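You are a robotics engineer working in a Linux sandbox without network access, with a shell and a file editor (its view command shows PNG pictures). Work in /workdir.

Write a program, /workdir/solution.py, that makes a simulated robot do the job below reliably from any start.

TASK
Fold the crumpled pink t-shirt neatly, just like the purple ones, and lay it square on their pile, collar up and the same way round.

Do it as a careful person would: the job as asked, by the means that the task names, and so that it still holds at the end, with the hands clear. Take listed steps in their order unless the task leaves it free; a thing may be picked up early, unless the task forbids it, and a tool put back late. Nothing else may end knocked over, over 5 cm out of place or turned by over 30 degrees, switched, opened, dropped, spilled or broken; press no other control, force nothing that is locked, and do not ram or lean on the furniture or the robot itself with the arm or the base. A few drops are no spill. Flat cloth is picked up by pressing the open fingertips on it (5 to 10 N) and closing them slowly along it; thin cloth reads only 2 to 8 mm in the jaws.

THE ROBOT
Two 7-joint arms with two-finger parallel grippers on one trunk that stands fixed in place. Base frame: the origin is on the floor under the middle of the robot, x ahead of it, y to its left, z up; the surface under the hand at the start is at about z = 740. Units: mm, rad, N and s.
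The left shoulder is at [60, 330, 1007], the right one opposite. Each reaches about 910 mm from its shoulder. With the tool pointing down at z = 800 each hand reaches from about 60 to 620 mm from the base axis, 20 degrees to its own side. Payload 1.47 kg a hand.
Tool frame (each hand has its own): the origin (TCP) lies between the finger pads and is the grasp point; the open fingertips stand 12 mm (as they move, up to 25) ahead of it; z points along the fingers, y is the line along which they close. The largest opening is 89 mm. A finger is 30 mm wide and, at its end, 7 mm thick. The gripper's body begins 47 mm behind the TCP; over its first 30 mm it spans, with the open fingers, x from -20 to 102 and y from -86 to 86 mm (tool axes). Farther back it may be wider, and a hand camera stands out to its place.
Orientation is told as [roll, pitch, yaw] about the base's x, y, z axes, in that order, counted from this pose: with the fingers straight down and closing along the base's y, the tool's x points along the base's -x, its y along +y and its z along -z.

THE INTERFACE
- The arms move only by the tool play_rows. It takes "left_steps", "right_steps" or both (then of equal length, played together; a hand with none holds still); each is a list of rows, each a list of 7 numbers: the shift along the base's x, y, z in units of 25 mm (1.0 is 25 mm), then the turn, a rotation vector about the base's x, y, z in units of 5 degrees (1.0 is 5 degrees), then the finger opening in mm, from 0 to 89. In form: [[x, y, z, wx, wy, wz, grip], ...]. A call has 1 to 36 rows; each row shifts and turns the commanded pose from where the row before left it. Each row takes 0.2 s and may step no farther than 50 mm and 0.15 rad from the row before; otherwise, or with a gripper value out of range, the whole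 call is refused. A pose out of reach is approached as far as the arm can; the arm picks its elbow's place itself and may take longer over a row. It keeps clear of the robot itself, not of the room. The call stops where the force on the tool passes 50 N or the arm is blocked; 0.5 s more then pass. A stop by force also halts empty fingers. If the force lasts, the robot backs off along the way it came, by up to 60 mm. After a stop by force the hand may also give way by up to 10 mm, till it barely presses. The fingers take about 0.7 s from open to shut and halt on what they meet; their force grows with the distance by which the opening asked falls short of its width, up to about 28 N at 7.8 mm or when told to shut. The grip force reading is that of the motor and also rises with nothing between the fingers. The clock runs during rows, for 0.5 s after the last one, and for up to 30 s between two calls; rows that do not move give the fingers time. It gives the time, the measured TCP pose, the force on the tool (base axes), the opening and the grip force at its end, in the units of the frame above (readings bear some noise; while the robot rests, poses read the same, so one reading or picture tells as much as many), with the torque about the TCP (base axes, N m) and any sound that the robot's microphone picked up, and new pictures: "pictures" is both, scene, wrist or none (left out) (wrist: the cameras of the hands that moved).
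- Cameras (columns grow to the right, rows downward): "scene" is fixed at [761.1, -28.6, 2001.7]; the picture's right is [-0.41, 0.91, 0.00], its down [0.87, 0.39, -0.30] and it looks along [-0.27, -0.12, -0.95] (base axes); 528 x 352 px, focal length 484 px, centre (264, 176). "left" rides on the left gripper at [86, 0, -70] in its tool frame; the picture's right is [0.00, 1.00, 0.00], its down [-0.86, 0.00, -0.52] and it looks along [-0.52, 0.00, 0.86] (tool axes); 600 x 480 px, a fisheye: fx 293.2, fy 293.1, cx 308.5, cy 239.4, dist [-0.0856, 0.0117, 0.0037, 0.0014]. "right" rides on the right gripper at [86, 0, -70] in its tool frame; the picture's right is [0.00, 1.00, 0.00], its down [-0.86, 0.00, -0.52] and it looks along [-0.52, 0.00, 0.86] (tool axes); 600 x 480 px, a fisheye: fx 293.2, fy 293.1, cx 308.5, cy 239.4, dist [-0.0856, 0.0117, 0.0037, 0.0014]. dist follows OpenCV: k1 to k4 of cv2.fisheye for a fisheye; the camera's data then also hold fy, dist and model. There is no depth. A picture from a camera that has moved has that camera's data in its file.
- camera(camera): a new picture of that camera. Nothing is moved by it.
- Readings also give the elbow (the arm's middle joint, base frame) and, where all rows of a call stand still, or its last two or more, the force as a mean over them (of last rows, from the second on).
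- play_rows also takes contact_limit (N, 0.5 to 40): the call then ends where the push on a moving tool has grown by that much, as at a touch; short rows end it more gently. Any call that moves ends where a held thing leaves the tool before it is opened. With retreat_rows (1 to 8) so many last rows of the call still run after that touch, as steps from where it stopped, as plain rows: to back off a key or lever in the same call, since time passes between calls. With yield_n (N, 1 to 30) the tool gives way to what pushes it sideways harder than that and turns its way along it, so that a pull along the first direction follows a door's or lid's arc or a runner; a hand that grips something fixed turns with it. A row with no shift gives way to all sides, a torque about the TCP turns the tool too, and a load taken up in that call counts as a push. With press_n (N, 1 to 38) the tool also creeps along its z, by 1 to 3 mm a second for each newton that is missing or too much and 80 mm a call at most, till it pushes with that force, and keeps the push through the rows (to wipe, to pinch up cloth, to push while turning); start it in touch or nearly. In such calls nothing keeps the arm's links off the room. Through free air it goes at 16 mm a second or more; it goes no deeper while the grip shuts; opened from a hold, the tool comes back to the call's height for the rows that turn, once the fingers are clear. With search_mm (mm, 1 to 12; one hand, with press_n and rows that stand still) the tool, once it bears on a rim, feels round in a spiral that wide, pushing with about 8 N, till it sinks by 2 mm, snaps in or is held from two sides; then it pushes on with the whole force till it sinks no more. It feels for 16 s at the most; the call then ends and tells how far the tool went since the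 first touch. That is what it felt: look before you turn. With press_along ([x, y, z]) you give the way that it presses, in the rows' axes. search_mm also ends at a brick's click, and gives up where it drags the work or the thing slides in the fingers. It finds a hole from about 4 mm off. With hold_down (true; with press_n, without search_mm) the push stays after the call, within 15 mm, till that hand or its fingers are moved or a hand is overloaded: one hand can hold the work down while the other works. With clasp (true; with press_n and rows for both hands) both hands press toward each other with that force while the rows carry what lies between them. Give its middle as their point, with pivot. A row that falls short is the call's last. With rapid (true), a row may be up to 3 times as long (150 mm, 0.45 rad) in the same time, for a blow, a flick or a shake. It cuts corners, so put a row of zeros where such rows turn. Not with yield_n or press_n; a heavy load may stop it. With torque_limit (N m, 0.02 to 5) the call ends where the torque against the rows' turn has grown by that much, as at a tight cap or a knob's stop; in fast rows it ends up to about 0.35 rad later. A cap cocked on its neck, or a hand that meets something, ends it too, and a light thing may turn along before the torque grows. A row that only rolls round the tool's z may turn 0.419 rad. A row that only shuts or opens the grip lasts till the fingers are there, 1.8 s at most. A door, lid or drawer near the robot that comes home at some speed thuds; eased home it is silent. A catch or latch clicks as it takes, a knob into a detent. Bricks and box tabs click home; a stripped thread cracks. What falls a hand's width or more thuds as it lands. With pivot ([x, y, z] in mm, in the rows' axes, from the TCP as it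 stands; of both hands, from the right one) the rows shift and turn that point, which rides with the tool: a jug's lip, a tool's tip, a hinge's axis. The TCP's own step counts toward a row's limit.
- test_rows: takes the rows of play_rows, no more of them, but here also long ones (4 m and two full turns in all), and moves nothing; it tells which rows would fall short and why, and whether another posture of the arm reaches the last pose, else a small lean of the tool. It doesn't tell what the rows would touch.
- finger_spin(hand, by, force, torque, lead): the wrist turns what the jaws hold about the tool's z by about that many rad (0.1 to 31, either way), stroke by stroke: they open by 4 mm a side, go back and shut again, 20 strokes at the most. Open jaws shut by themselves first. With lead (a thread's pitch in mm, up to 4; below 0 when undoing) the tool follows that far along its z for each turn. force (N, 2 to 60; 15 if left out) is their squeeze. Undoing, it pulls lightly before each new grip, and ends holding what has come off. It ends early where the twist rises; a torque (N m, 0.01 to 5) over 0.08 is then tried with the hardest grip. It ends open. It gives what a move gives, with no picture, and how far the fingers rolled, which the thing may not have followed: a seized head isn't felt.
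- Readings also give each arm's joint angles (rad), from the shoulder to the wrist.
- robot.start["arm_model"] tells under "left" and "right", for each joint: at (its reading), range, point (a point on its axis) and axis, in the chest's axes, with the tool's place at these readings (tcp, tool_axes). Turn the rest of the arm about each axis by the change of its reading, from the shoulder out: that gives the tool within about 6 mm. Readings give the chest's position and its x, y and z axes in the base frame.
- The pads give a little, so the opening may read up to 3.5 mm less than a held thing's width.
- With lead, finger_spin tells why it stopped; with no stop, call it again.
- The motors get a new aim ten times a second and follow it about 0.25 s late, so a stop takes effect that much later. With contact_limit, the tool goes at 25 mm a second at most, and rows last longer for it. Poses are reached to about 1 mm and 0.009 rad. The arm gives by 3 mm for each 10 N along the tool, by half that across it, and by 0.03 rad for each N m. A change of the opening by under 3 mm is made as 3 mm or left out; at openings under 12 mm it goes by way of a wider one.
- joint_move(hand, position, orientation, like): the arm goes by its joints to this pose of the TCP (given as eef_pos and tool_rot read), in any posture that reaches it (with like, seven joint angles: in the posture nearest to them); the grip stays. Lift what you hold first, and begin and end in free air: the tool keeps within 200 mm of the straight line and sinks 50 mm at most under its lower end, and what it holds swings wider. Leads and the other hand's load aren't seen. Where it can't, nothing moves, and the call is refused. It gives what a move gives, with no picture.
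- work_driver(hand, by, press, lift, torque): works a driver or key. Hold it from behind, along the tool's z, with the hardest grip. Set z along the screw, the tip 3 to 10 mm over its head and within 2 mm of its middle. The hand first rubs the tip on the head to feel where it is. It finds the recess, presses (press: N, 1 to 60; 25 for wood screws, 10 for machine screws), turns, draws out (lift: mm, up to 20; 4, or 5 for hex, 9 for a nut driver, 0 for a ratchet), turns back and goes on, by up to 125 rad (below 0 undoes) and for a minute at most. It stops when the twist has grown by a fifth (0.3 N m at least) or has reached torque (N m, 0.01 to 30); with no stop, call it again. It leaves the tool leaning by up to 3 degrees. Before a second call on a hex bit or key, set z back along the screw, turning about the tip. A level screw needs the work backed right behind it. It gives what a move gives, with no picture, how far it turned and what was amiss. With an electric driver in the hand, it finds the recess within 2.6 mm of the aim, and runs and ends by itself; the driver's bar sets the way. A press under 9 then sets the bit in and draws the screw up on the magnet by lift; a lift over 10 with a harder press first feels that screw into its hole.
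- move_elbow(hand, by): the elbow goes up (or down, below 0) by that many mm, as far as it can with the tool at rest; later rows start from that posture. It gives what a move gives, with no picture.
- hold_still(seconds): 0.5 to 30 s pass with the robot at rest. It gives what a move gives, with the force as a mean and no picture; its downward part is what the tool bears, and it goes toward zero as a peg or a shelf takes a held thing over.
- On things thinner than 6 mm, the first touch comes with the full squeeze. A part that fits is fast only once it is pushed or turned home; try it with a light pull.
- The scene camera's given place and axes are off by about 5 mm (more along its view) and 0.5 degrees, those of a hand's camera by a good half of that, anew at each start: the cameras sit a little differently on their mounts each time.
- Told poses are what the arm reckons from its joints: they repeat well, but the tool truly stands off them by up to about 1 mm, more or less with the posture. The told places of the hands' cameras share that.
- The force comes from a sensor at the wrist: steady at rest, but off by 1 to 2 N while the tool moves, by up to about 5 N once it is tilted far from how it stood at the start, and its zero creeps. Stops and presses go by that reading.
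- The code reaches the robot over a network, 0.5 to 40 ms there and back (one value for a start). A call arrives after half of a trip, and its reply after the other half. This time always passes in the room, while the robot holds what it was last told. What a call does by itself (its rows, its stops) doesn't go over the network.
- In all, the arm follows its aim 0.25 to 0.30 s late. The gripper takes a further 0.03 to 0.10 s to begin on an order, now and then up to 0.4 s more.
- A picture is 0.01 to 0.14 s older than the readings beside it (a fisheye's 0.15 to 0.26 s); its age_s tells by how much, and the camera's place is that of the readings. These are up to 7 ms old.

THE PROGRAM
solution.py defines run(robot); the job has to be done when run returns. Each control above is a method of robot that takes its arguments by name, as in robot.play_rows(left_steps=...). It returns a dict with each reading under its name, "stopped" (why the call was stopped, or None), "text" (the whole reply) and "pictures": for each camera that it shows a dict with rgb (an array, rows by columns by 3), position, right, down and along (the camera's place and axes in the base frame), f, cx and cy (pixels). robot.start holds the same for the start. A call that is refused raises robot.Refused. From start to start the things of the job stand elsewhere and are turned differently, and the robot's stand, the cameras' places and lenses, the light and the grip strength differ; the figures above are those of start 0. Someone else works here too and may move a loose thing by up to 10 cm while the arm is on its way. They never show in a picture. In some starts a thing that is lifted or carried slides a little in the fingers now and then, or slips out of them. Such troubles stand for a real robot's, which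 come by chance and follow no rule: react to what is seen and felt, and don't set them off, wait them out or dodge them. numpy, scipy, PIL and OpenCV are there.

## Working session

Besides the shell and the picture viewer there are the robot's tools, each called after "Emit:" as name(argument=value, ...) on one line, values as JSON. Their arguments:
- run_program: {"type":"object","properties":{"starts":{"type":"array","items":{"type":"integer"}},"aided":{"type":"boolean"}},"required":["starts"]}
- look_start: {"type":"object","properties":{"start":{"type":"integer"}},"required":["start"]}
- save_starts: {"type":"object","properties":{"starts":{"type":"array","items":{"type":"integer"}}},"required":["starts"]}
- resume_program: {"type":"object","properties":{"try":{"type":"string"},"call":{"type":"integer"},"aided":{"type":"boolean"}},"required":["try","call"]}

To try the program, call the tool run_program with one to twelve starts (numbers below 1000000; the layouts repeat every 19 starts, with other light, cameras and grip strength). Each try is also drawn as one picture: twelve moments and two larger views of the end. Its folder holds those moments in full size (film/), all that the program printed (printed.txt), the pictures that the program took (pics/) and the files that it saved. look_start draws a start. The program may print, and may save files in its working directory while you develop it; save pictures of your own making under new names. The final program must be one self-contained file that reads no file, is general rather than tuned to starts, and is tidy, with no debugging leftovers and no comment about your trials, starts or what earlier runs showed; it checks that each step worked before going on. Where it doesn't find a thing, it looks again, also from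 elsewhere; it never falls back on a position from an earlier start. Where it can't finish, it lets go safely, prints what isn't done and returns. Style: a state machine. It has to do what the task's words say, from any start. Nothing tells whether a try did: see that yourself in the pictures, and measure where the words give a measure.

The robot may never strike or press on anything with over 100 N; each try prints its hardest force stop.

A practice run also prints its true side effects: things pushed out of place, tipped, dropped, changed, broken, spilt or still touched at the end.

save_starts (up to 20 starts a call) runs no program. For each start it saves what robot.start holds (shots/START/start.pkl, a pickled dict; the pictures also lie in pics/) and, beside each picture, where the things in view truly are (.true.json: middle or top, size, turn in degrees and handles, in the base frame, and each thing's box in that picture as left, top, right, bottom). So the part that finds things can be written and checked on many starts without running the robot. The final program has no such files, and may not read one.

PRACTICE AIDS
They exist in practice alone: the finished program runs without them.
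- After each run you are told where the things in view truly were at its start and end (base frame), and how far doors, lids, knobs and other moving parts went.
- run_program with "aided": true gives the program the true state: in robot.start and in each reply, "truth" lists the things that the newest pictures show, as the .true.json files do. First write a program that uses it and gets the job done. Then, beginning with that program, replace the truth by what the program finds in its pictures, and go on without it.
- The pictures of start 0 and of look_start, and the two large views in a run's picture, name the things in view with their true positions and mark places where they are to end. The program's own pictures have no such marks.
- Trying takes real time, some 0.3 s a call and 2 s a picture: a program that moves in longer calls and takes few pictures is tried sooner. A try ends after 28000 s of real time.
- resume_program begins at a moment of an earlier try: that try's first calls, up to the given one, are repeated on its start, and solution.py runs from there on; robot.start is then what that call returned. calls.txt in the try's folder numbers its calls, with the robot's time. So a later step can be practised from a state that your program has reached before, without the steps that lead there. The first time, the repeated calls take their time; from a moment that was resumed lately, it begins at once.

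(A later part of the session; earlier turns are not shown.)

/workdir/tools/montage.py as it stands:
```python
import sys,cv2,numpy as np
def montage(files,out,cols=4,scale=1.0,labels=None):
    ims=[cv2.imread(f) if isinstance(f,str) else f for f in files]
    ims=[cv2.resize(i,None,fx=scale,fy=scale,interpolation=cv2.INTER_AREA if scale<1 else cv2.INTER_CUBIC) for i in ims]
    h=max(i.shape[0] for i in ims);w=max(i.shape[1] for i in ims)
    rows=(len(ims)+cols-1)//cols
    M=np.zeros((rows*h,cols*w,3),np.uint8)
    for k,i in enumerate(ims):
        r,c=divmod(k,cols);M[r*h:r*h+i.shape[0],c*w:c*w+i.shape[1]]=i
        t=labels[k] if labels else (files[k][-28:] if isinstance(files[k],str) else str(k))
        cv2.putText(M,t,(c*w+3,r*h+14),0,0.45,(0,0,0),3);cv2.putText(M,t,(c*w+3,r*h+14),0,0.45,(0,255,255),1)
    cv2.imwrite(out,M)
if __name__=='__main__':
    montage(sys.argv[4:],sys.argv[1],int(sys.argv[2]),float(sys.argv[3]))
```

```bash
cd /workdir; cat src/e_job.py; cat dev/wrap.py
```

```text
# ---------------------------------------------------------------- the job

FOLDED_WIDTH, FOLDED_LENGTH = 186.0, 229.0
PACKAGE_TOP = PILE_TOP + 30
FOLD_ARC = ((0.22, 0.3), (0.58, 0.55), (0.85, 0.33))  # shares of a fold's travel: along, up


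@dataclass
class Hold:
    """A pair of places on the shirt's rim by which two hands can spread it."""
    point: np.ndarray    # the one at +v; the other is its mirror image
    outward: np.ndarray
    by_hem: bool = False


HOLDS = (Hold(np.array([367.0, 165.0]), unit([0.85, 0.53])),
         Hold(np.array([394.0, 120.0]), unit([0.9, 0.43])),
         Hold(HEM, unit([-1, 1]), by_hem=True))


class Job:
    """The state machine: each state does one step and returns the next state."""

    def __init__(self, robot):
        self.arms = Arms(robot)
        self.edge = 315.0       # of the table
        self.collar_x = 330.0   # where the collar lies while the shirt is folded
        self.centre_y = 0.0
        self.home = None        # where the pile belongs
        self.dock = None        # where both hands reach it
        self.pile = None        # where it stands now
        self.pile_moved = False
        self.laid = False
        self.view = self.shirt = self.shape = None
        self.face_up = False
        self.spreads = 0        # by the shoulders, since the shirt last hung by a corner
        self.released = []      # where the hands last left the shirt

    def run(self, state=None):
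        state = state or self.get_ready
        for _ in range(80):
            try:
                state = state()
            except (Trouble, self.arms.robot.Refused) as trouble:
                print("Trouble:", trouble)
                state = self.let_go
            if state is None:
                return

    # ------------------------------------------------------------ looking

    def station(self, hand, aside=140, ahead=165):
        return np.array([self.collar_x + ahead, self.centre_y + SIDE[hand] * aside, 1220])

    def park(self, hand):
        self.arms.move({hand: [step(self.station(hand, 310, 150), 180, (0, 0))]})

    def search(self, colour, z):
        """Look for a thing over the work place with both hands, then from elsewhere."""
        for ahead, shift, lean in ((165, 0, 12), (260, 0, 35), (200, 220, 20), (220, -100, 20)):
            self.view = self.arms.view(
                {hand: self.station(hand, ahead=ahead) + (0, shift, 0) for hand in HANDS}, lean)
            patch = self.view.patch(colour, z)
            if patch is not None:
                return patch
        raise Hopeless(f"no {colour} t-shirt is in sight")

    def look_at(self, hand, point, colour, z):
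        """The silhouette of a thing, seen by one hand from above where it should be."""
        back, lean = (np.interp(point[0], (650, 850), ends) for ends in ((65, 110), (14, 30)))
        height = np.interp(point[0], (650, 850), (1190, 1100))
        self.view = self.arms.view({hand: (np.clip(point[0] - back, 420, 760), point[1], height)}, lean)
        patch = self.view.patch(colour, z)
        return self.search(colour, z) if patch is None else patch

    def look_at_pile(self):
        self.pile = self.look_at("right", self.pile.centre, "purple", PILE_TOP - 6).box()

    def get_ready(self):
        """Find the table's edge and the pile, and choose where to work."""
        arms = self.arms
        arms.move({"left": [step((480, 200, 1150), 180, (0, 0))]})
        arms.straighten("right", np.array([520.0, -150.0, 1100.0]))
        self.edge = arms.view({hand: self.station(hand, ahead=110) for hand in HANDS}).table_edge()
        view = arms.view({hand: self.station(hand, ahead=260) for hand in HANDS}, 35)
        self.pile = (view.patch("purple", PILE_TOP - 10) or self.search("purple", PILE_TOP - 10)).box()
        self.shirt = view.patch("pink", TABLE + 15) or self.search("pink", TABLE + 15)
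        self.collar_x = max(self.edge + 15, min(330, self.pile_near() - 480))
        self.dock = np.array([610, np.clip(self.pile.centre[1], -235, -185)])
        self.centre_y = self.dock[1] + 232
        return self.hang_up

    def pile_near(self):
        return self.pile.place(-self.pile.length / 2)[0]

    # ------------------------------------------------------------ unfolding

    def survey(self):
        """Look at the shirt and choose how to get it flatter."""
        for hand in HANDS:
            if self.arms.twisted(hand):
                self.arms.move({other: [step(self.station(other, 250) - 100 * UP, 180, (0, 0))]
                                for other in HANDS})
                self.arms.straighten(hand, self.station(hand, 250) - 100 * UP)
        self.shirt = self.search("pink", TABLE + 5)
        self.shape = shape = fit_shape(self.shirt)
        self.face_up = self.view.shows_print(self.shirt, TABLE + 5)
        if not shape.flat and shape.misfit > 5.5:
            self.shape = None
            return self.hang_up
        in_place = (abs(wrap(shape.angle - 180)) < 8
                    and np.hypot(shape.x - self.collar_x - 220, shape.y - self.centre_y) < 40)
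        smooth = (shape.flat and shape.body_misfit < 10 + 1.5 * self.spreads
                  and (shape.sleeve_misfit < 25 or self.spreads > 1))
        if in_place and smooth and not self.face_up:
            return self.fold_right_side
        return self.spread if self.free_hold() else self.hang_up

    def left_hand_side(self):
        """The side (sign of v) that the left hand must hold to lay the shirt face down."""
        return 1 if self.face_up == (self.shape.beyond(FLOWER) < 0) else -1

    def free_hold(self):
        """The first hold that lies open and that the hands can take without crossing."""
        shape, side = self.shape, self.left_hand_side()

        def free(own, tolerance):
            at_crease = abs(shape.beyond(own)) < 25
            shows = abs(self.shirt.distance(shape.place(own))[0]) < (28 if at_crease else tolerance)
            return shows and (at_crease or shape.alone(own))

        collar_near = (all(free(neck, 16) for neck in (NECK, NECK * MIRROR))
                       and abs(wrap(shape.way(NECK * (1, 0), (1, 0)) - 180)) < 90)
        for hold in HOLDS:
            ends = hold.point * (1, side), hold.point * (1, -side)
            span = shape.place(ends[0]) - shape.place(ends[1])
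            if (all(free(end, 28 if hold.by_hem else 20) for end in ends) and (hold.by_hem or collar_near)
                    and np.linalg.norm(span) > 190 and abs(wrap(bearing(span) - 90)) < 75):
                return hold
        return None

    def hang_up(self):
        """Hang the shirt up by a corner and lay it down lengthwise, still holding on."""
        arms = self.arms
        self.spreads = 0
        arms.move({"left": [step((430, 500, 1150), 180, (0, 0))]})
        x, y = self.shirt.centre
        self.shirt = shirt = self.look_at("right", (x, np.clip(y, -310, 150)), "pink", TABLE + 15)
        wanted = [] if self.shape is None else [
            self.shape.place(corner * (1, -self.left_hand_side())) for corner in (SLEEVE, HEM)]

        def unfitness(point):
            """Best is a sharp corner on the open side, or one that belongs in the right hand."""
            far = np.linalg.norm(point - SHOULDER_AT["right"]) > 800
            tried = any(np.linalg.norm(point - place) < 90 for place in self.released)
            right = any(np.linalg.norm(point - place) < 30 for place in wanted)
            return len(shirt.around(point)) - 0.8 * point[1] + 2000 * far + 200 * tried - 800 * right

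        self.pinch_tip("right", shirt, min(shirt.outline[::2], key=unfitness))
        top = np.array([self.edge + 200, 240, 1245])
        end = np.array([self.edge + 200, -290, TABLE + 35])
        yaw = wrist_yaw("right", 90, [(top, 0), (end, 0)])
        lift = at(arms.place("right"), 1050)
        arms.carry({"right": [step(lift, lean=reach_lean("right", lift)),
                              step(top, yaw, reach_lean("right", top))]}, rest=3)
        way = [top + (end - top) * (1, aside, down) for aside, down in ((0.3, 0.36), (0.6, 0.7), (0.9, 1), (1, 1))]
        arms.carry({"right": [step(place, lean=reach_lean("right", place)) for place in way]})
        return self.stretch

    def pinch_tip(self, hand, shirt, tip, level=TABLE + 4):
        outward = shirt.outward(tip)
        yaw = wrist_yaw(hand, bearing(outward), [(tip, 0)])
        self.arms.pinch({hand: Pinch(tip, outward, yaw, level_lean(hand, tip, yaw),
                                     inset=9, band=20, level=level)})

    def stretch(self):
        """Take the corner that hung lowest too, and lay the shirt down taut between the two."""
        arms = self.arms
        shirt = arms.view({"left": (self.edge + 170, 150, 1150)}).patch("pink", TABLE + 10)
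        if shirt is None:
            raise Trouble("the shirt does not lie where it was laid")
        self.pinch_tip("left", shirt, shirt.farthest(arms.place("right")[:2]))
        turns = {hand: 180 - arms.pose(hand)[3] for hand in HANDS}
        self.hang_and_lay(np.array([min(700, self.pile_near() - 70), 40]), -1, 305, turns, clearance=60)
        return self.survey

    def spread(self):
        """Lift the shirt by both shoulders, or else by the hem, and lay it out collar near."""
        shape, hold, side = self.shape, self.free_hold(), self.left_hand_side()
        if hold.by_hem:
            end_x, trail, drop, twist = self.collar_x + 440, -1, NECK[0], 0
        else:
            end_x, trail, drop, twist = self.collar_x + 437 - hold.point[0], 1, hold.point[0], 35
            self.spreads += 1
        end = np.array([end_x, self.centre_y])
        span = shape.place(hold.point * (1, side)) - shape.place(hold.point * (1, -side))
        pinches, turns = {}, {}
        for hand in HANDS:
            mirror = np.array([1, side * SIDE[hand]])
            own, along_rim = hold.point * mirror, turned(hold.outward, 90) * mirror
            point = self.shirt.nearest(shape.place(own))
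            outward = self.shirt.outward(point)
            laid = 180 + bearing(turned(hold.outward, 90) * (1, -SIDE[hand]))
            at_crease = abs(shape.beyond(own)) < 25
            turns[hand] = wrap(90 - bearing(span) if at_crease else laid - shape.way(own, along_rim))
            goal = end + (0, SIDE[hand] * hold.point[1])
            uses = [(point, 0), (goal, turns[hand]),
                    (goal + (350 * trail, 0), turns[hand] - SIDE[hand] * twist)]
            yaw = wrist_yaw(hand, bearing(outward), uses)
            pinches[hand] = Pinch(point, outward, yaw, level_lean(hand, point, yaw),
                                  inset=10 if hold.by_hem else 7)
        self.arms.pinch(pinches)
        self.hang_and_lay(end, trail, drop, turns, twist)
        return self.survey

    def hang_and_lay(self, end, trail, drop, turns, twist=0, clearance=30):
        """Lift the shirt by both hands, pull it taut and lay it down flat.

        The hands end astride `end`, each turned by its entry in `turns`; the `drop` of cloth
        that hung from them then lies beyond them (`trail` 1) or on their near side (-1). On
        the way down they are twisted outward, so that the sleeves land on top of the body.
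        """
        arms = self.arms
        start = (arms.place("left") + arms.place("right"))[:2] / 2
        swing = wrap(90 - bearing(arms.span()))
        yaws = {hand: arms.pose(hand)[3] for hand in HANDS}

        def paths(stations, slack=0):
            """Waypoints from (middle, height, share of the turns, share of the twist)."""
            half = np.linalg.norm(arms.span()) / 2 - slack
            ways = {hand: [] for hand in HANDS}
            for middle, z, turning, twisting in stations:
                for hand, side in SIDE.items():
                    place = at(middle + side * half * heading(90 - swing * (1 - turning)), z)
                    yaw = yaws[hand] + turning * turns[hand] - side * twist * twisting
                    ways[hand].append(step(place, yaw, reach_lean(hand, place)))
            return ways

        top, high, low = end + ((drop + 15) * trail, 0), TABLE + drop + clearance, TABLE + 32
        rest = np.array([np.clip(top[0], 450, 560), end[1]])
        rise = [(start + (rest - start) * share, TABLE + 70 + (high - TABLE - 70) * share, share, share)
                for share in (0, 0.25, 0.5, 0.75, 1)]
        arms.carry(paths(rise, slack=5), rest=2)
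        arms.tighten()
        arms.carry(paths([(top, high, 1, 1)]), pace=40, rest=2)
        descent = ((0.11, 0.11, 1), (0.36, 0.38, 1), (0.63, 0.68, 1), (0.9, 0.96, 0), (1, 1, 0))
        arms.carry(paths([(top + (end - top) * far, high + (low - high) * down, 1, twisting)
                          for far, down, twisting in descent]), pace=40)
        self.released = [arms.place(hand)[:2] for hand in HANDS]
        arms.release(HANDS)

    # ------------------------------------------------------------ folding

    def fold_over(self, hands, travel, above):
        """Carry what the hands hold over an arc and let go a little above the table."""
        arms = self.arms
        size = np.linalg.norm(travel)
        arc = [at(travel * along, size * up) for along, up in FOLD_ARC] + [at(travel, above)]
        arms.carry({hand: [arms.shifted(hand, by) for by in arc] for hand in hands}, pace=35)
        arms.release(hands, opening=22)

    def fold_side(self, hand):
        """Fold one side in: the sleeve, the hem's corner, and then whatever still sticks out."""
        shape, side = self.shape, -SIDE[hand]
        outward = heading(shape.angle + 90 * side)
        middle = shape.place(MIDDLE)
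        for part in ("sleeve", "hem", "rest", "rest", "none"):
            u, v = (shape.own(self.shirt.outline) * (1, side)).T
            if abs(u.max() - NECK[0]) > 30 or abs(u.min()) > 30:
                raise Trouble("the shirt has shifted")
            if v.max() < FOLDED_WIDTH / 2 + 24:
                return
            if part == "none":
                raise Trouble("a side does not stay folded")
            appeal = {"sleeve": np.where(u > 230, v + 0.35 * u, 0), "hem": v - 3 * abs(u - 25), "rest": v}
            point = self.shirt.outline[np.argmax(appeal[part])]
            lean = level_lean(hand, point, shape.angle) + (6, 0)
            self.arms.pinch({hand: Pinch(point, outward, 180 + wrap(shape.angle - 180), lean, opening=26,
                                         inset=10 if part == "sleeve" else 7,
                                         band=20 if part == "sleeve" else 6)})
            beyond = (self.arms.place(hand)[:2] - middle) @ outward - FOLDED_WIDTH / 2
            self.fold_over([hand], -outward * max(2 * beyond - 14, 30), 20 if part == "sleeve" else 12)
            self.shirt = self.look_at(hand, middle, "pink", TABLE + 10)

    def fold_right_side(self):
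        self.park("left")
        self.fold_side("right")
        return self.fold_left_side

    def fold_left_side(self):
        self.park("right")
        self.fold_side("left")
        return self.fold_in_half

    def end_pinches(self, box, end, margin, lean, **rest):
        """Pinches for both hands at the far (`end` 1) or near (-1) end of the folded shirt."""
        along, across = heading(box.angle), heading(box.angle + 90)
        inner = box.place(end * (box.length / 2 - 45))
        pinches = {}
        for hand, side in SIDE.items():
            start = self.shirt.rim(inner, side * across) - side * margin * across
            pinches[hand] = Pinch(self.shirt.rim(start, end * along), end * along, 180 + box.angle + 90 * side,
                                  turned(lean * np.array([1, -side]), box.angle), **rest)
        return pinches

    def fold_in_half(self):
        """Fold the hem up to the collar."""
        arms, strip = self.arms, self.shirt.box()
        if strip.length < 400 or strip.width > FOLDED_WIDTH + 36:
            raise Trouble("the sides are not folded neatly")
        arms.move({hand: [step(self.station(hand, 200, 300) - 200 * UP, 180 + 90 * side, (0, 0))]
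                   for hand, side in SIDE.items()})
        arms.pinch(self.end_pinches(strip, 1, 26, (8, 19), inset=9))
        held = strip.own((arms.place("left") + arms.place("right"))[:2] / 2)[0] + strip.length / 2
        self.fold_over(HANDS, -heading(strip.angle) * 2 * (held - 9 - FOLDED_LENGTH), 24)
        self.shirt = self.search("pink", TABLE + 20)
        if not self.is_package(self.shirt):
            raise Trouble("the shirt is not folded neatly")
        return self.draw_pile

    @staticmethod
    def is_package(shirt):
        box = shirt.box()
        return (abs(box.length - FOLDED_LENGTH) < 25 and abs(box.width - FOLDED_WIDTH) < 30
                and abs(box.angle) < 15 and shirt.area > 0.85 * box.length * box.width)

    # ------------------------------------------------------------ stacking

    def draw_pile(self):
        """Press on the pile's top and draw it to where both hands reach it."""
        arms = self.arms
        self.park("left")
        for _ in range(3):
            self.look_at_pile()
            pile = self.pile
            self.home = self.home if self.pile_moved else pile
            way = self.dock - pile.centre
            if np.linalg.norm(way) < 30 and abs(pile.angle) < 8:
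                return self.lay_on_pile
            start, lean = pile.place(-50), np.interp(pile.centre[0], (600, 850), (40, 55))
            end = self.dock - (50, 0)
            yaw = 180 + pile.angle
            arms.move({"right": [step(at(start - (60, 0), PILE_TOP + 120), yaw, (lean, 0), 70),
                                 step(at(start, PILE_TOP + 45)), step(at(start, PILE_TOP + 28))]})
            self.pile_moved = True
            z = PILE_TOP + 28
            arms.move({"right": [step(rows=5), step(at(start + 8 * unit(way), z), rows=2),
                                 step(at(start + way / 4, z), rows=6), step(at(end, z), 180, (42, 0))]},
                      pace=16, press_n=9, press_along=[0, 0, -1])
            arms.move({"right": [arms.shifted("right", 60 * UP)]})
            self.pile = replace(pile, centre=self.dock)
        raise Trouble("the pile does not come along")

    def lay_on_pile(self):
        """Take the package by its collar end, turn it over and lay it on the pile."""
        arms, pile = self.arms, self.pile
        self.shirt = self.search("pink", TABLE + 15)
        if not self.is_package(self.shirt):
            raise Trouble("the package has come apart")
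        package = self.shirt.box()
        arms.move({hand: [step(self.station(hand, 170, 100) - 200 * UP, 180 + 90 * side, (0, 0))]
                   for hand, side in SIDE.items()})
        arms.pinch(self.end_pinches(package, -1, 24, (0, 15), inset=24, opening=54, force=9,
                                    level=TABLE + 10, thickness=4))
        held = {hand: package.own(arms.place(hand)[:2]) for hand in HANDS}

        def paths(box, stations, leans):
            return {hand: [step(at(box.place(along, held[hand][1]), z), 180 + box.angle + 90 * side, leans[hand])
                           for along, z in stations] for hand, side in SIDE.items()}

        start, near, far = held["left"][0], -FOLDED_LENGTH / 2, FOLDED_LENGTH / 2
        peel = paths(package, [(start + 25, 815), (start + 130, 920), (start + 165, 1000), (start + 130, 1045)],
                     {"left": (0, -15), "right": (0, 15)})
        leans = {"left": (10, -24), "right": (0, 12)}
        over = paths(pile, [(near + 5, 1045)], leans)
        arms.carry({hand: peel[hand] + over[hand] for hand in HANDS}, pace=30, rest=3)
        arms.carry(paths(pile, [(near + 5, 1005), (near + 40, 965), (near + 120, 890), (far - 45, 848)], leans),
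                   pace=25)
        arms.release(HANDS, opening=36)
        return self.check_stack

    def check_stack(self):
        """See that the package lies square on the pile, flower up."""
        self.park("left")
        self.shirt = self.look_at("right", self.pile.centre, "pink", PACKAGE_TOP)
        package = self.shirt.box()
        self.laid = (self.view.shows_print(self.shirt, PACKAGE_TOP)
                     and self.pile.distance(self.shirt.outline).max() < 30)
        print("package", package, "pile", self.pile, self.laid)
        return self.return_pile if self.laid else self.take_off

    def take_off(self):
        """Get the shirt away from the pile, to begin afresh."""
        arms = self.arms
        self.park("right")
        shirt = self.look_at("left", self.dock + (-40, 130), "pink", PILE_TOP)
        if shirt.outline[:, 1].min() < self.dock[1] + FOLDED_WIDTH / 2 + 15:
            tip = shirt.outline[np.argmax(shirt.outline[:, 1])]
            on_pile = self.pile.distance(tip) < 25
            if not on_pile:
                shirt = self.view.patch("pink", TABLE + 10) or shirt
                tip = shirt.outline[np.argmax(shirt.outline[:, 1])]
            self.pinch_tip("left", shirt, tip, PILE_TOP + 8 if on_pile else TABLE + 4)
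            place = np.array([self.edge + 200, self.centre_y + 130])
            arms.carry({"left": [step(at(arms.place("left"), 1000)), step(at(place, 1250), lean=(10, 0)),
                                 step(at(place, TABLE + 100), lean=(0, 0))]})
            arms.release(["left"], opening=50)
            return self.take_off
        return self.return_pile

    def return_pile(self):
        """Push the pile back to where it stood, with the open fingers on its near side."""
        arms, home = self.arms, self.home
        self.park("left")
        for _ in range(3):
            if self.laid:
                self.pile = replace(self.pile, centre=self.look_at(
                    "right", self.pile.centre, "pink", PACKAGE_TOP).box().centre)
            else:
                self.look_at_pile()
            pile, behind = self.pile, -FOLDED_LENGTH / 2 - 19
            if pile.centre[0] > home.centre[0] - 25:
                break
            start, z = pile.place(behind - 22), TABLE + 25
            arms.move({"right": [step(at(start + (15, 0), 930), 180 + pile.angle, (15, 0), 89),
                                 step(at(start, 830), lean=(25, 0)), step(at(start, z))]})
            arms.move({"right": [step(at(pile.place(behind + 15), z), rows=4),
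                                 step(at(home.place(behind - 3), z), 180 + home.angle, (28, 0))]}, pace=18)
            arms.move({"right": [arms.shifted("right", (-45, 0, 5)), arms.shifted("right", (-60, 0, 150))]})
            self.pile = home
        self.pile_moved = np.linalg.norm(self.pile.centre - home.centre) > 45
        if self.laid:
            return self.finish
        self.pile_moved = False
        return self.survey

    def finish(self):
        self.park("right")
        if self.pile_moved:
            print("Not done: the pile is not back in its place.")

    def let_go(self):
        """Put down what the hands hold, and go on from how things now lie."""
        arms = self.arms
        holding = [hand for hand in HANDS if arms.holds(hand)]
        if holding:
            arms.move({hand: [step(at(arms.place(hand), min(arms.place(hand)[2], 900)))] for hand in holding})
        arms.move({hand: [step(grip=50, rows=3), step(at(arms.place(hand), 1000))] for hand in HANDS})
        self.released = []
        if self.pile is None:
            return self.get_ready
        if self.laid:
            return self.return_pile
        return self.take_off if self.pile_moved else self.survey


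def run(robot):
    Job(robot).run()


# ================= development wrapper
import time as _time, traceback as _tb, builtins as _bi
_LOG=[]
def print(*a,**k):
    _LOG.append(' '.join(map(str,a)));open('log.txt','w').write('\n'.join(_LOG)+'\n')
class _Stop(BaseException): pass
class _Spy:
    def __init__(s,robot):
        s.r=robot;s.start=robot.start;s.Refused=robot.Refused;s.n=0;s.t=robot.start['t'];s.real=_time.time();s.t0=s.real;s.job=None
    def __getattr__(s,name):
        f=getattr(s.r,name)
        def call(**kw):
            r=f(**kw)
            if name=='test_rows': print('  test',r['text'][:200]);return r
            s.n+=1
            hs=[h for h in HANDS if h+'_steps' in kw or kw.get('hand')==h]
            n=len(kw.get(hs[0]+'_steps',[])) if hs else 0
            def st(h):
                R=Rotation.from_euler('xyz',r[h+'_tool_rot']);f=R.apply(-UP);l=np.degrees(np.arccos(np.clip(-f[2],-1,1)))*unit(f[:2])
                y=bearing((orientation([0,0,0,0,*l]).inv()*R).apply([1,0,0]))%360
                return f"{h[0].upper()}{np.round([*r[h+'_eef_pos'],y,*l]).astype(int).tolist()} F{r[h+'_contact_force']} w{r[h+'_grip_width']} e{np.round(r[h+'_elbow']).astype(int).tolist()} q{np.round(r[h+'_joint angles'],1).tolist()}".replace(', ',',')
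            print(f"#{s.n} t={r['t']:.1f} n={n} dt={r['t']-s.t:.1f} real={_time.time()-s.real:.0f}",'PIC' if r.get('pictures') else '',*map(st,hs));s.t=r['t'];s.real=_time.time()
            if r['stopped']: print('    STOPPED',r['stopped'])
            for l in r['text'].split('\n'):
                if l and not any(l.startswith(k) for k in('t:','left_','right_','chest','left joints','right joints','pictures','truth','hardest','stops so','stopped in')): print('    !',l[:250])
            if r.get('pictures'):
                for t in r.get('truth') or []:
                    if 'pink' in t['name']: print('    T',np.array(t['own_corners']).astype(int).tolist(),'neck',t['neck'],'open',t['lies_open'],'top',t['top_z'],'corners',np.array(t.get('corners',[])).astype(int).tolist())
                P=[(t['centre'],t['yaw']) for t in r.get('truth') or [] if 'purple' in t['name']]
                if P: print('    P',P)
            return r
        return call
def _trace(name):
    f=getattr(Job,name)
    def g(self,*a,**k):
        print('==',name,*[np.round(x,1) if not isinstance(x,(str,dict,list)) else '' for x in a if not callable(x)])
        if name in STOP_AT or (name in('hang_up','spread','let_go','take_off') and self.arms.reading['t']-self.arms.robot.start['t']>T_MAX): raise _Stop()
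        if name=='let_go':
            self.n_let_go=getattr(self,'n_let_go',0)+1
            if self.n_let_go>4: raise _Stop()
        return f(self,*a,**k)
    g.__name__=name
    setattr(Job,name,g)
_fit=fit_shape
def fit_shape(p):
    s=_fit(p);print('   fit',np.round([s.x,s.y,s.angle%360,s.crease_angle%360,s.crease_offset,s.misfit,s.body_misfit,s.sleeve_misfit],1).tolist(),'area',p.area);return s
_box=Patch.box
def _bx(self):
    b=_box(self);print('   box',np.round(b.centre,1),b.angle,round(b.length),round(b.width),'fill',round(self.area/b.length/b.width,2));return b
Patch.box=_bx
_border=View.border
def _b(self,point,outward,band,z):
    r=_border(self,point,outward,band,z);print('   border',np.round(point),'out',round(bearing(outward)),'along',round((r-point)@outward,1),'shift',np.round(r-point,1));return r
View.border=_b
STOP_AT=();T_MAX=1e9;FIRST=None
def run(robot):
    for n in TRACED:
        if hasattr(Job,n): _trace(n)
    spy=_Spy(robot);job=Job(spy)
    try:
        first=FIRST(job) if FIRST else None
        job.run(first)
    except _Stop: print('dev stop')
    except Exception: print(_tb.format_exc())
    print('END t',spy.t,'real',round(_time.time()-spy.t0),'edge',job.edge,'collar',job.collar_x,'cy',job.centre_y)
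TRACED='get_ready hang_up stretch survey spread hang_and_lay let_go fold_right_side fold_left_side fold_in_half draw_pile lay_on_pile check_stack take_off return_pile finish'.split()
```

```bash
cd /workdir; cat tools/brief.sh; for s in 4 5 10 14; do echo "=== $s"; ls runs/022_start$s; cat runs/022_start$s/printed.txt | tail -30 | cut -c1-400; done
```

```text
#!/bin/bash
# brief.sh RUN starts...
r=$1; shift
for s in "$@"; do echo "--- $s"; grep -E "^==|Trouble|fit|END|STOPPED|Error|box|Not done" runs/${r}_start$s/log.txt | grep -v "hang_and_lay\|== survey\|^package" | sed 's/^ *//; s/== //; s/area [0-9.]*//; s/, /,/g; s/  */ /g' | tr '\n' '|' | cut -c1-1500; echo; done
=== 4
calls.txt
film
film.png
log.txt
pics
printed.txt
solution.py
=== 5
calls.txt
film
film.png
log.txt
pics
printed.txt
solution.py
=== 10
calls.txt
film
film.png
log.txt
pics
printed.txt
solution.py
=== 14
calls.txt
film
film.png
log.txt
pics
printed.txt
solution.py
```

```bash
cd /workdir; tools/brief.sh 022 4 5 10 14; sed -n '/== draw_pile/,$p' runs/022_start4/log.txt | cut -c1-330
```

```text
--- 4
get_ready|box [ 886. -188.] 0.0 222 186 fill 0.93|hang_up|stretch|fit [605.5,37.1,357.2,1.6,117.4,2.2,16.6,18.9] |spread|fit [551.5,22.4,186.3,0.0,400.0,4.7,28.9,76.2] |spread|fit [518.3,50.0,181.2,0.0,400.0,3.4,9.0,64.5] |spread|fit [514.5,48.6,181.9,0.0,400.0,3.7,8.1,65.1] |fold_right_side|fold_left_side|fold_in_half|box [514.1 53.5] 1.5 429 209 fill 0.9|box [432. 53.] 0.0 222 208 fill 0.92|draw_pile|box [ 891. -195.] 0.0 216 180 fill 0.91|box [ 613. -187.] 0.0 216 180 fill 0.92|lay_on_pile|box [431. 54.] 0.0 224 210 fill 0.93|box [431. 54.] 0.0 224 210 fill 0.93|check_stack|box [ 631. -193.7] -1.0 206 196 fill 0.86|return_pile|box [ 631. -193.7] -1.0 206 196 fill 0.87|box [ 886. -207.4] -2.5 200 199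 fill 0.86|finish|END t 264.1 real 1613 edge 270.0 collar 295.0 cy 44.0|

--- 5
get_ready|box [ 836. -192.] 0.0 222 186 fill 0.93|hang_up|stretch|fit [620.8,43.2,233.1,129.5,46.8,3.8,42.9,15.1] |spread|fit [450.7,50.8,173.9,0.0,400.0,9.2,38.9,24.5] |spread|fit [487.8,32.5,181.9,0.0,400.0,3.7,7.6,44.6] |spread|fit [458.3,42.5,180.2,0.0,400.0,2.3,8.0,13.1] |fold_right_side|fold_left_side|fold_in_half|box [464. 44.] 0.0 434 218 fill 0.88|box [385.1 41.7] -2.0 223 212 fill 0.91|draw_pile|box [ 836. -196.] 0.0 214 178 fill 0.91|box [ 610. -193.] 0.0 214 180 fill 0.91|lay_on_pile|box [384.8 41.4] -2.5 227 213 fill 0.9|box [384.8 41.4] -2.5 227 213 fill 0.9|check_stack|box [ 623.6 -205.7] 9.5 216 192 fill 0.83|return_pile|box [ 625. -205.2] 4.5 206 201 fill 0.84|STOPPED stopped in row 6 (right hand): the arm was blocked; the commanded pose is now the measured one|Trouble: stopped in row 6 (right hand): the arm was blocked; the commanded pose is now the measured one|let_go|END t 259.5 real 1629 edge 218.0 collar 245.0 cy 40.0|

--- 10
get_ready|box [ 929. -194.] 0.0 228 186 fill 0.92|hang_up|stretch|fit [599.1,44.1,354.8,5.2,124.7,2.4,19.0,12.7] |spread|fit [585.5,10.0,184.8,0.0,400.0,4.4,30.3,50.3] |spread|fit [549.3,38.8,181.1,0.0,400.0,3.7,25.8,10.0] |spread|fit [544.9,39.2,179.7,0.0,400.0,3.4,22.3,10.8] |spread|fit [545.4,40.7,180.6,0.0,400.0,2.8,15.4,32.0] |spread|fit [542.3,42.8,181.2,0.0,400.0,3.6,11.1,46.1] |fold_right_side|fold_left_side|fold_in_half|box [546.2 49.1] 1.0 429 221 fill 0.88|box [470.1 53.7] 4.0 218 215 fill 0.9|draw_pile|box [ 929. -195.] 0.0 212 176 fill 0.92|box [ 618. -195.] 0.0 218 180 fill 0.91|lay_on_pile|box [467. 51.] 0.0 224 212 fill 0.9|box [467. 51.] 0.0 224 212 fill 0.9|check_stack|box [ 608.3 -209.6] 11.0 275 202 fill 0.82|take_off|END t 298.8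 real 1796 edge 316.0 collar 331.0 cy 38.0|

--- 14
get_ready|box [ 933. -240.] 0.0 228 190 fill 0.92|hang_up|stretch|fit [646.7,49.1,222.4,136.0,67.8,2.4,13.1,19.1] |spread|fit [547.5,0.4,180.0,0.0,400.0,2.5,16.0,26.3] |spread|fit [546.6,-1.5,180.8,0.0,400.0,2.1,14.8,11.5] |spread|fit [544.6,-0.2,182.1,0.0,400.0,1.9,12.9,12.9] |fold_right_side|fold_left_side|fold_in_half|box [556. 0.] 0.0 430 214 fill 0.9|box [467. 0.] 0.0 240 210 fill 0.89|draw_pile|box [ 934. -241.] 0.0 218 180 fill 0.92|box [ 612. -239.] 0.0 218 180 fill 0.92|lay_on_pile|box [466. 1.] 0.0 242 212 fill 0.89|box [466. 1.] 0.0 242 212 fill 0.89|Trouble: a hand did not get to its place|let_go|END t 242.0 real 1583 edge 318.0 collar 333.0 cy -3.0|

== draw_pile
#87 t=207.7 n=4 dt=1.6 real=2  L[445,355,1220,180,0,0] F[-0.3,0.8,-0.2] w88.8 e[58,347,1304] q[0.3,-0.2,-0.3,1.5,-0.1,1.8,-0.0]
#88 t=209.8 n=8 dt=2.1 real=4 PIC R[761,-190,1100,180,30,0] F[0.6,-0.1,0.0] w88.8 e[230,-267,1243] q[0.4,0.5,-0.3,1.2,0.0,0.9,0.2]
    T [[358, 122, 773], [348, 7, 751], [393, 45, 744], [427, 16, 765]] neck [319.0, 48.0, 742.0] open 0.31 top 791.0 corners [[340, 139, 772], [334, -48, 751], [539, -50, 753], [531, 149, 759]]
    P [([891.0, -194.0, 792.0], -90.0), ([897.0, -200.0, 771.0], -89.0), ([900.0, -196.0, 750.0], -91.0)]
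   box [ 891. -195.] 0.0 216 180 fill 0.91
#89 t=212.8 n=8 dt=3.0 real=4  R[840,-195,830,180,55,0] F[0.8,0.2,0.1] w69.6 e[314,-224,1120] q[0.5,1.0,-0.4,1.5,-0.1,-0.3,0.5]
#90 t=218.8 n=27 dt=6.0 real=20  R[564,-187,820,180,43,0] F[4.8,-0.5,10.5] w70.0 e[166,-204,1255] q[1.1,0.4,-0.7,2.5,0.2,-0.4,0.3]
#91 t=219.8 n=2 dt=1.0 real=3  R[559,-187,874,180,42,0] F[0.5,0.8,0.3] w69.6 e[118,-225,1279] q[1.5,0.3,-1.0,2.6,0.4,-0.2,0.1]
#92 t=222.0 n=8 dt=2.2 real=4 PIC R[546,-189,1190,180,14,0] F[0.8,0.3,0.2] w88.8 e[85,-254,1294] q[1.9,0.3,-1.8,1.5,0.2,1.4,0.1]
    T [[358, 122, 773], [348, 7, 751], [393, 45, 744], [427, 16, 765]] neck [319.0, 48.0, 742.0] open 0.31 top 791.0 corners [[340, 139, 772], [334, -48, 751], [539, -50, 753], [531, 149, 759]]
    P [([610.0, -186.0, 792.0], -90.0), ([615.0, -192.0, 771.0], -89.0), ([619.0, -188.0, 750.0], -92.0)]
   box [ 613. -187.] 0.0 216 180 fill 0.92
== lay_on_pile
#93 t=223.6 n=5 dt=1.6 real=4 PIC L[459,184,1220,180,12,0] F[-0.2,-0.2,-0.6] w88.8 e[44,339,1304] q[0.4,-0.2,-0.0,1.6,-0.1,1.6,0.4] R[459,-95,1220,180,12,0] F[0.6,0.1,0.0] w88.8 e[44,-216,1282] q[2.1,0.4,-2.0,1.4,0.4,1.7,0.2]
    T [[358, 122, 773], [348, 7, 751], [393, 45, 744], [427, 16, 765]] neck [319.0, 48.0, 742.0] open 0.31 top 791.0 corners [[340, 139, 772], [334, -48, 751], [539, -50, 753], [531, 149, 759]]
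   box [431.  54.] 0.0 224 210 fill 0.93
   box [431.  54.] 0.0 224 210 fill 0.93
#94 t=226.7 n=12 dt=3.1 real=4  L[395,214,1020,270,0,0] F[0.0,0.0,-0.4] w88.8 e[-12,339,1296] q[0.2,-0.4,0.1,2.3,0.0,1.3,1.9] R[395,-127,1020,89,1,0] F[0.8,-0.3,0.3] w88.8 e[-25,-112,1191] q[2.1,1.0,-2.1,2.1,0.8,1.6,1.4]
#95 t=228.2 n=5 dt=1.5 real=4 PIC L[338,167,902,270,0,-15] F[0.2,0.8,-0.1] w53.6 e[-31,357,1289] q[0.3,-0.5,0.1,2.7,0.4,0.8,1.7] R[330,-55,902,90,0,15] F[0.9,-0.2,0.0] w54.0 e[-93,-129,1165] q[2.4,1.1,-2.0,2.5,1.2,1.4,1.4]
    T [[358, 122, 773], [348, 7, 751], [393, 45, 744], [427, 16, 765]] neck [319.0, 48.0, 742.0] open 0.31 top 791.0 corners [[340, 139, 772], [334, -48, 751], [539, -50, 753], [531, 149, 759]]
    P [([610.0, -186.0, 792.0], -90.0), ([615.0, -192.0, 771.0], -89.0), ([619.0, -188.0, 750.0], -92.0)]
   border [338. 134.] out -180 along 10.7 shift [-10.7  -5.3]
   border [330. -24.] out -180 along 16.7 shift [-16.7   3.3]
#96 t=229.5 n=3 dt=1.3 real=5  L[352,128,782,270,0,-15] F[0.5,0.6,0.2] w53.6 e[98,304,1301] q[0.5,-0.0,0.1,2.7,0.7,0.4,1.5] R[337,-21,781,90,0,15] F[0.7,-0.2,0.2] w54.0 e[-68,-96,1139] q[2.3,1.1,-1.5,2.5,1.6,1.2,1.3]
#97 t=232.0 n=4 dt=2.5 real=37  L[354,127,774,270,1,-15] F[1.0,-0.1,7.7] w7.6 e[107,299,1299] q[0.5,0.0,0.1,2.7,0.7,0.3,1.5] R[340,-21,774,90,1,15] F[1.2,-0.4,10.2] w4.0 e[-65,-93,1137] q[2.3,1.1,-1.5,2.5,1.6,1.2,1.3]
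#98 t=237.3 n=24 dt=5.3 real=62  L[502,-113,1041,270,9,-24] F[0.4,0.7,-0.5] w7.2 e[150,263,1283] q[0.5,0.2,0.2,1.7,0.2,0.8,2.2] R[501,-263,1041,90,-1,12] F[0.9,-0.2,-0.2] w4.0 e[112,-154,1241] q[1.6,0.7,-1.9,1.9,0.8,1.6,1.1]
#99 t=240.9 n=14 dt=3.6 real=43  L[682,-113,849,270,10,-24] F[-0.4,0.3,1.1] w7.6 e[295,204,1140] q[0.5,0.9,0.2,1.1,0.2,0.7,2.0] R[683,-262,848,90,0,12] F[0.3,0.0,0.9] w4.0 e[281,-181,1140] q[0.8,1.0,-1.2,1.4,1.2,1.4,1.1]
#100 t=243.0 n=6 dt=2.1 real=20  L[682,-113,965,270,10,-24] F[0.1,0.6,-0.6] w36.0 e[281,209,1166] q[0.5,0.8,0.2,1.0,0.2,1.0,2.1] R[683,-262,966,90,0,12] F[1.0,0.2,0.1] w35.6 e[273,-204,1172] q[0.7,0.9,-1.3,1.3,1.1,1.6,1.2]
== check_stack
#101 t=246.3 n=13 dt=3.3 real=6  L[444,354,1220,180,0,0] F[-0.1,0.0,-0.2] w36.0 e[57,332,1305] q[-0.0,-0.2,-0.0,1.5,-0.0,1.8,-0.1]
#102 t=249.4 n=13 dt=3.1 real=5 PIC R[548,-187,1190,180,14,0] F[0.7,0.0,0.5] w88.8 e[92,-203,1274] q[1.7,0.5,-1.8,1.5,0.5,1.5,-0.0]
    T [[731, -123, 803], [689, -235, 817], [625, -178, 838], [620, -220, 807]] neck [687.0, -203.0, 825.0] open 0.26 top 859.0 corners [[529, -279, 824], [708, -277, 808], [737, -99, 794], [555, -102, 819]]
    P [([610.0, -186.0, 792.0], -90.0), ([615.0, -192.0, 771.0], -89.0), ([619.0, -188.0, 750.0], -92.0)]
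   box [ 631.  -193.7] -1.0 206 196 fill 0.86
package Box(centre=array([ 630.95313331, -193.68499077]), angle=np.float64(-1.0), length=np.float64(205.5601931138715), width=np.float64(196.0301414296266)) pile Box(centre=array([ 613., -187.]), angle=np.float64(0.0), length=np.float64(216.0), width=np.float64(180.0)) True
== return_pile
#103 t=250.3 n=1 dt=0.9 real=1  L[445,353,1220,180,0,0] F[0.0,0.2,-0.3] w36.0 e[58,332,1305] q[-0.0,-0.2,-0.0,1.5,-0.0,1.8,-0.1]
#104 t=251.2 n=2 dt=0.9 real=2 PIC R[548,-187,1190,180,14,0] F[0.5,0.1,0.0] w88.8 e[92,-203,1274] q[1.7,0.5,-1.8,1.5,0.5,1.5,-0.0]
    T [[731, -123, 803], [689, -235, 817], [625, -178, 838], [620, -220, 807]] neck [687.0, -203.0, 825.0] open 0.26 top 859.0 corners [[529, -279, 824], [708, -277, 808], [737, -99, 794], [555, -102, 819]]
    P [([610.0, -186.0, 792.0], -90.0), ([615.0, -192.0, 771.0], -89.0), ([619.0, -188.0, 750.0], -92.0)]
   box [ 631.  -193.7] -1.0 206 196 fill 0.87
#105 t=254.1 n=11 dt=2.9 real=4  R[476,-194,765,180,25,0] F[0.8,0.1,-0.1] w88.8 e[92,-134,1229] q[1.6,0.6,-1.0,2.5,1.7,0.2,-0.9]
#106 t=258.2 n=18 dt=4.1 real=55  R[755,-195,772,180,28,0] F[-3.7,0.8,9.7] w91.6 e[259,-128,1097] q[0.9,1.2,-1.0,1.5,1.3,0.6,-0.5]
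#107 t=259.9 n=5 dt=1.7 real=15  R[694,-195,916,180,28,0] F[0.7,0.2,0.0] w88.8 e[179,-124,1186] q[1.3,0.9,-1.3,1.8,1.1,0.7,-0.4]
#108 t=261.8 n=6 dt=1.9 real=4 PIC R[759,-195,1100,180,30,0] F[0.6,0.3,0.1] w88.8 e[230,-175,1196] q[1.0,0.8,-1.3,1.2,0.9,1.1,-0.2]
    T [[990, -137, 803], [949, -253, 816], [884, -194, 837], [880, -236, 807]] neck [949.0, -220.0, 824.0] open 0.26 top 857.0 corners [[787, -293, 821], [966, -296, 807], [996, -114, 794], [815, -116, 819]]
    P [([870.0, -202.0, 792.0], -91.0), ([875.0, -209.0, 771.0], -90.0), ([822.0, -199.0, 750.0], -92.0)]
   box [ 886.  -207.4] -2.5 200 199 fill 0.86
== finish
#109 t=264.1 n=8 dt=2.3 real=3  R[446,-265,1219,180,0,0] F[0.8,0.0,-0.3] w88.8 e[80,-200,1274] q[1.8,0.5,-2.2,1.5,0.5,1.9,-0.3]
END t 264.1 real 1613 edge 270.0 collar 295.0 cy 44.0
```

View /workdir/runs/022_start4/film.png

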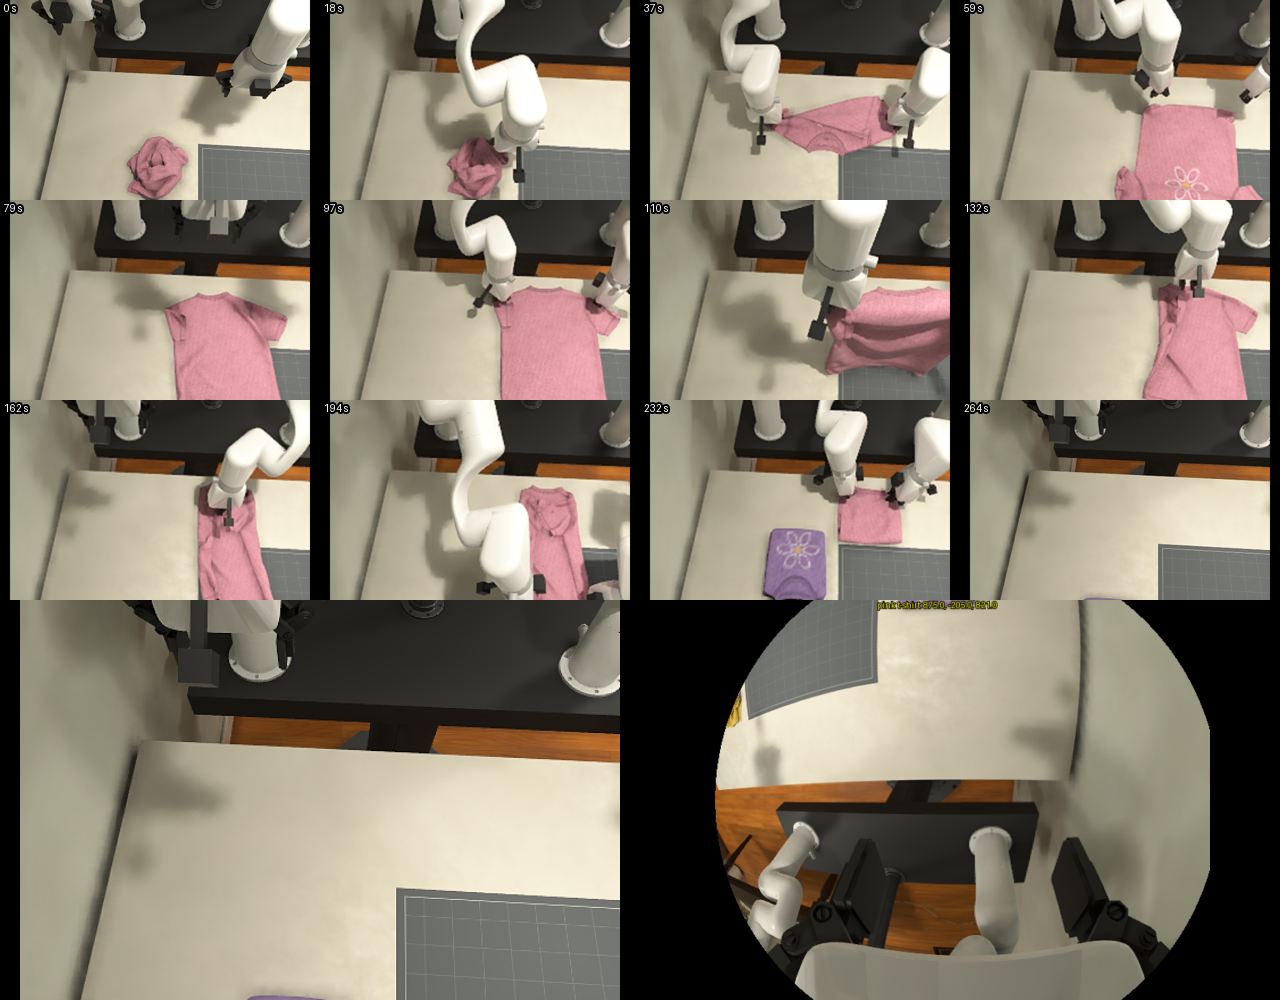

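```bash
cd /workdir; ls runs/022_start4/pics | grep png | tail -30 | tr '\n' ' '; cat tools/pics.py; cat tools/looks.py; cat tools/off.py
```

```text
043_left.png 043_right.png 055_left.png 055_right.png 056_left.png 056_right.png 067_left.png 067_right.png 069_right.png 076_right.png 077_right.png 083_right.png 086_left.png 092_left.png 093_left.png 099_left.png 102_left.png 102_right.png 106_right.png 112_left.png 112_right.png 115_right.png 120_right.png 121_left.png 121_right.png 123_left.png 123_right.png 132_right.png 134_right.png 139_right.png """pics.py RUN start  -> list pictures with pose"""
import sys,glob,os,json
for f in sorted(glob.glob(f'/workdir/runs/{sys.argv[1]}_start{sys.argv[2]}/pics/*.json')):
    if 'true' in f: continue
    c=json.load(open(f));print(os.path.basename(f)[:-5],[round(v) for v in c['position']],end=' | ')
"""looks.py 'runs/020*' res [first last] : one row per run, top views of its two-hand looks"""
import sys,glob,os; sys.path.insert(0,'/workdir/tools')
import geo,numpy as np,cv2
from montage import montage
def looks(r):
    out=[]
    for f in sorted(glob.glob(r+'/pics/*_left.png')):
        g=f.replace('left','right')
        if os.path.exists(g):
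            cams=[geo.load_pic(f),geo.load_pic(g)]
            if cams[0]['right'][1]<-0.95 and cams[1]['right'][1]<-0.95 and cams[0]['position'][2]>1100: out.append((os.path.basename(f)[:3],cams))
    return out
def tv(cams,xr,yr,res,z=745):
    a,b=[geo.topview(c,z=z,xr=xr,yr=yr,res=res,grid=i==0) for i,c in enumerate(cams)]
    return a
if __name__=='__main__':
    runs=[r for p in sys.argv[1].split(',') for r in sorted(glob.glob(p),key=lambda r:(r.split('_')[0],int(r.split('start')[1])))]
    res=float(sys.argv[2]);sl=slice(*[int(v) if v!='-' else None for v in sys.argv[3:5]]) if len(sys.argv)>3 else slice(2,None)
    xr=eval(os.environ.get('XR','(230,800)'));yr=eval(os.environ.get('YR','(-300,380)'));cols=int(os.environ.get('COLS',0))
    rows=[[(r.split('/')[-1][4:].replace('start','s')+' '+n,tv(c,xr,yr,res)) for n,c in looks(r)[sl]] for r in runs]
    if cols: items=[x for r in rows for x in r]
    else:
        cols=max(map(len,rows));items=[x for r in rows for x in r+[('',np.zeros((8,8,3),np.uint8))]*(cols-len(r))]
        cols*=int(os.environ.get('PER',1))
    montage([i for _,i in items],'/workdir/view/m.png',cols,1,[l for l,_ in items])
"""offline access to the program's vision on saved pictures"""
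import sys,glob,os;sys.path.insert(0,'/workdir/tools')
import geo,numpy as np,cv2,types
from looks import looks
from montage import montage
S=types.ModuleType('S');sys.modules['S']=S
exec(''.join(open(f).read() for f in sorted(glob.glob('/workdir/src/*.py'))),S.__dict__)
def views(r):
    L=looks(r);T=[S.table_tones(c['rgb']) for c in L[0][1]]
    return [(n,S.View(c,T)) for n,c in L],T
```

```bash
cd /workdir; cat > /tmp/m.py <<'E'
import sys;sys.path.insert(0,'tools')
import cv2,glob,numpy as np
from montage import montage
ims=[];lab=[]
for s in (4,5,10):
    fs=sorted(glob.glob(f'runs/022_start{s}/pics/*_right.png'))[-5:]
    for f in fs[-4:]:
        im=cv2.imread(f)[0:330,130:490];ims.append(cv2.cvtColor(im,cv2.COLOR_BGR2RGB));lab.append(f'{s} '+f[-13:-4])
montage(ims,'view/m.png',4,1,lab)
E
python /tmp/m.py; cat tools/montage.py
```

```text
import sys,cv2,numpy as np
def montage(files,out,cols=4,scale=1.0,labels=None):
    ims=[cv2.imread(f) if isinstance(f,str) else f for f in files]
    ims=[cv2.resize(i,None,fx=scale,fy=scale,interpolation=cv2.INTER_AREA if scale<1 else cv2.INTER_CUBIC) for i in ims]
    h=max(i.shape[0] for i in ims);w=max(i.shape[1] for i in ims)
    rows=(len(ims)+cols-1)//cols
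    M=np.zeros((rows*h,cols*w,3),np.uint8)
    for k,i in enumerate(ims):
        r,c=divmod(k,cols);M[r*h:r*h+i.shape[0],c*w:c*w+i.shape[1]]=i
        t=labels[k] if labels else (files[k][-28:] if isinstance(files[k],str) else str(k))
        cv2.putText(M,t,(c*w+3,r*h+14),0,0.45,(0,0,0),3);cv2.putText(M,t,(c*w+3,r*h+14),0,0.45,(0,255,255),1)
    cv2.imwrite(out,M)
if __name__=='__main__':
    montage(sys.argv[4:],sys.argv[1],int(sys.argv[2]),float(sys.argv[3]))
```

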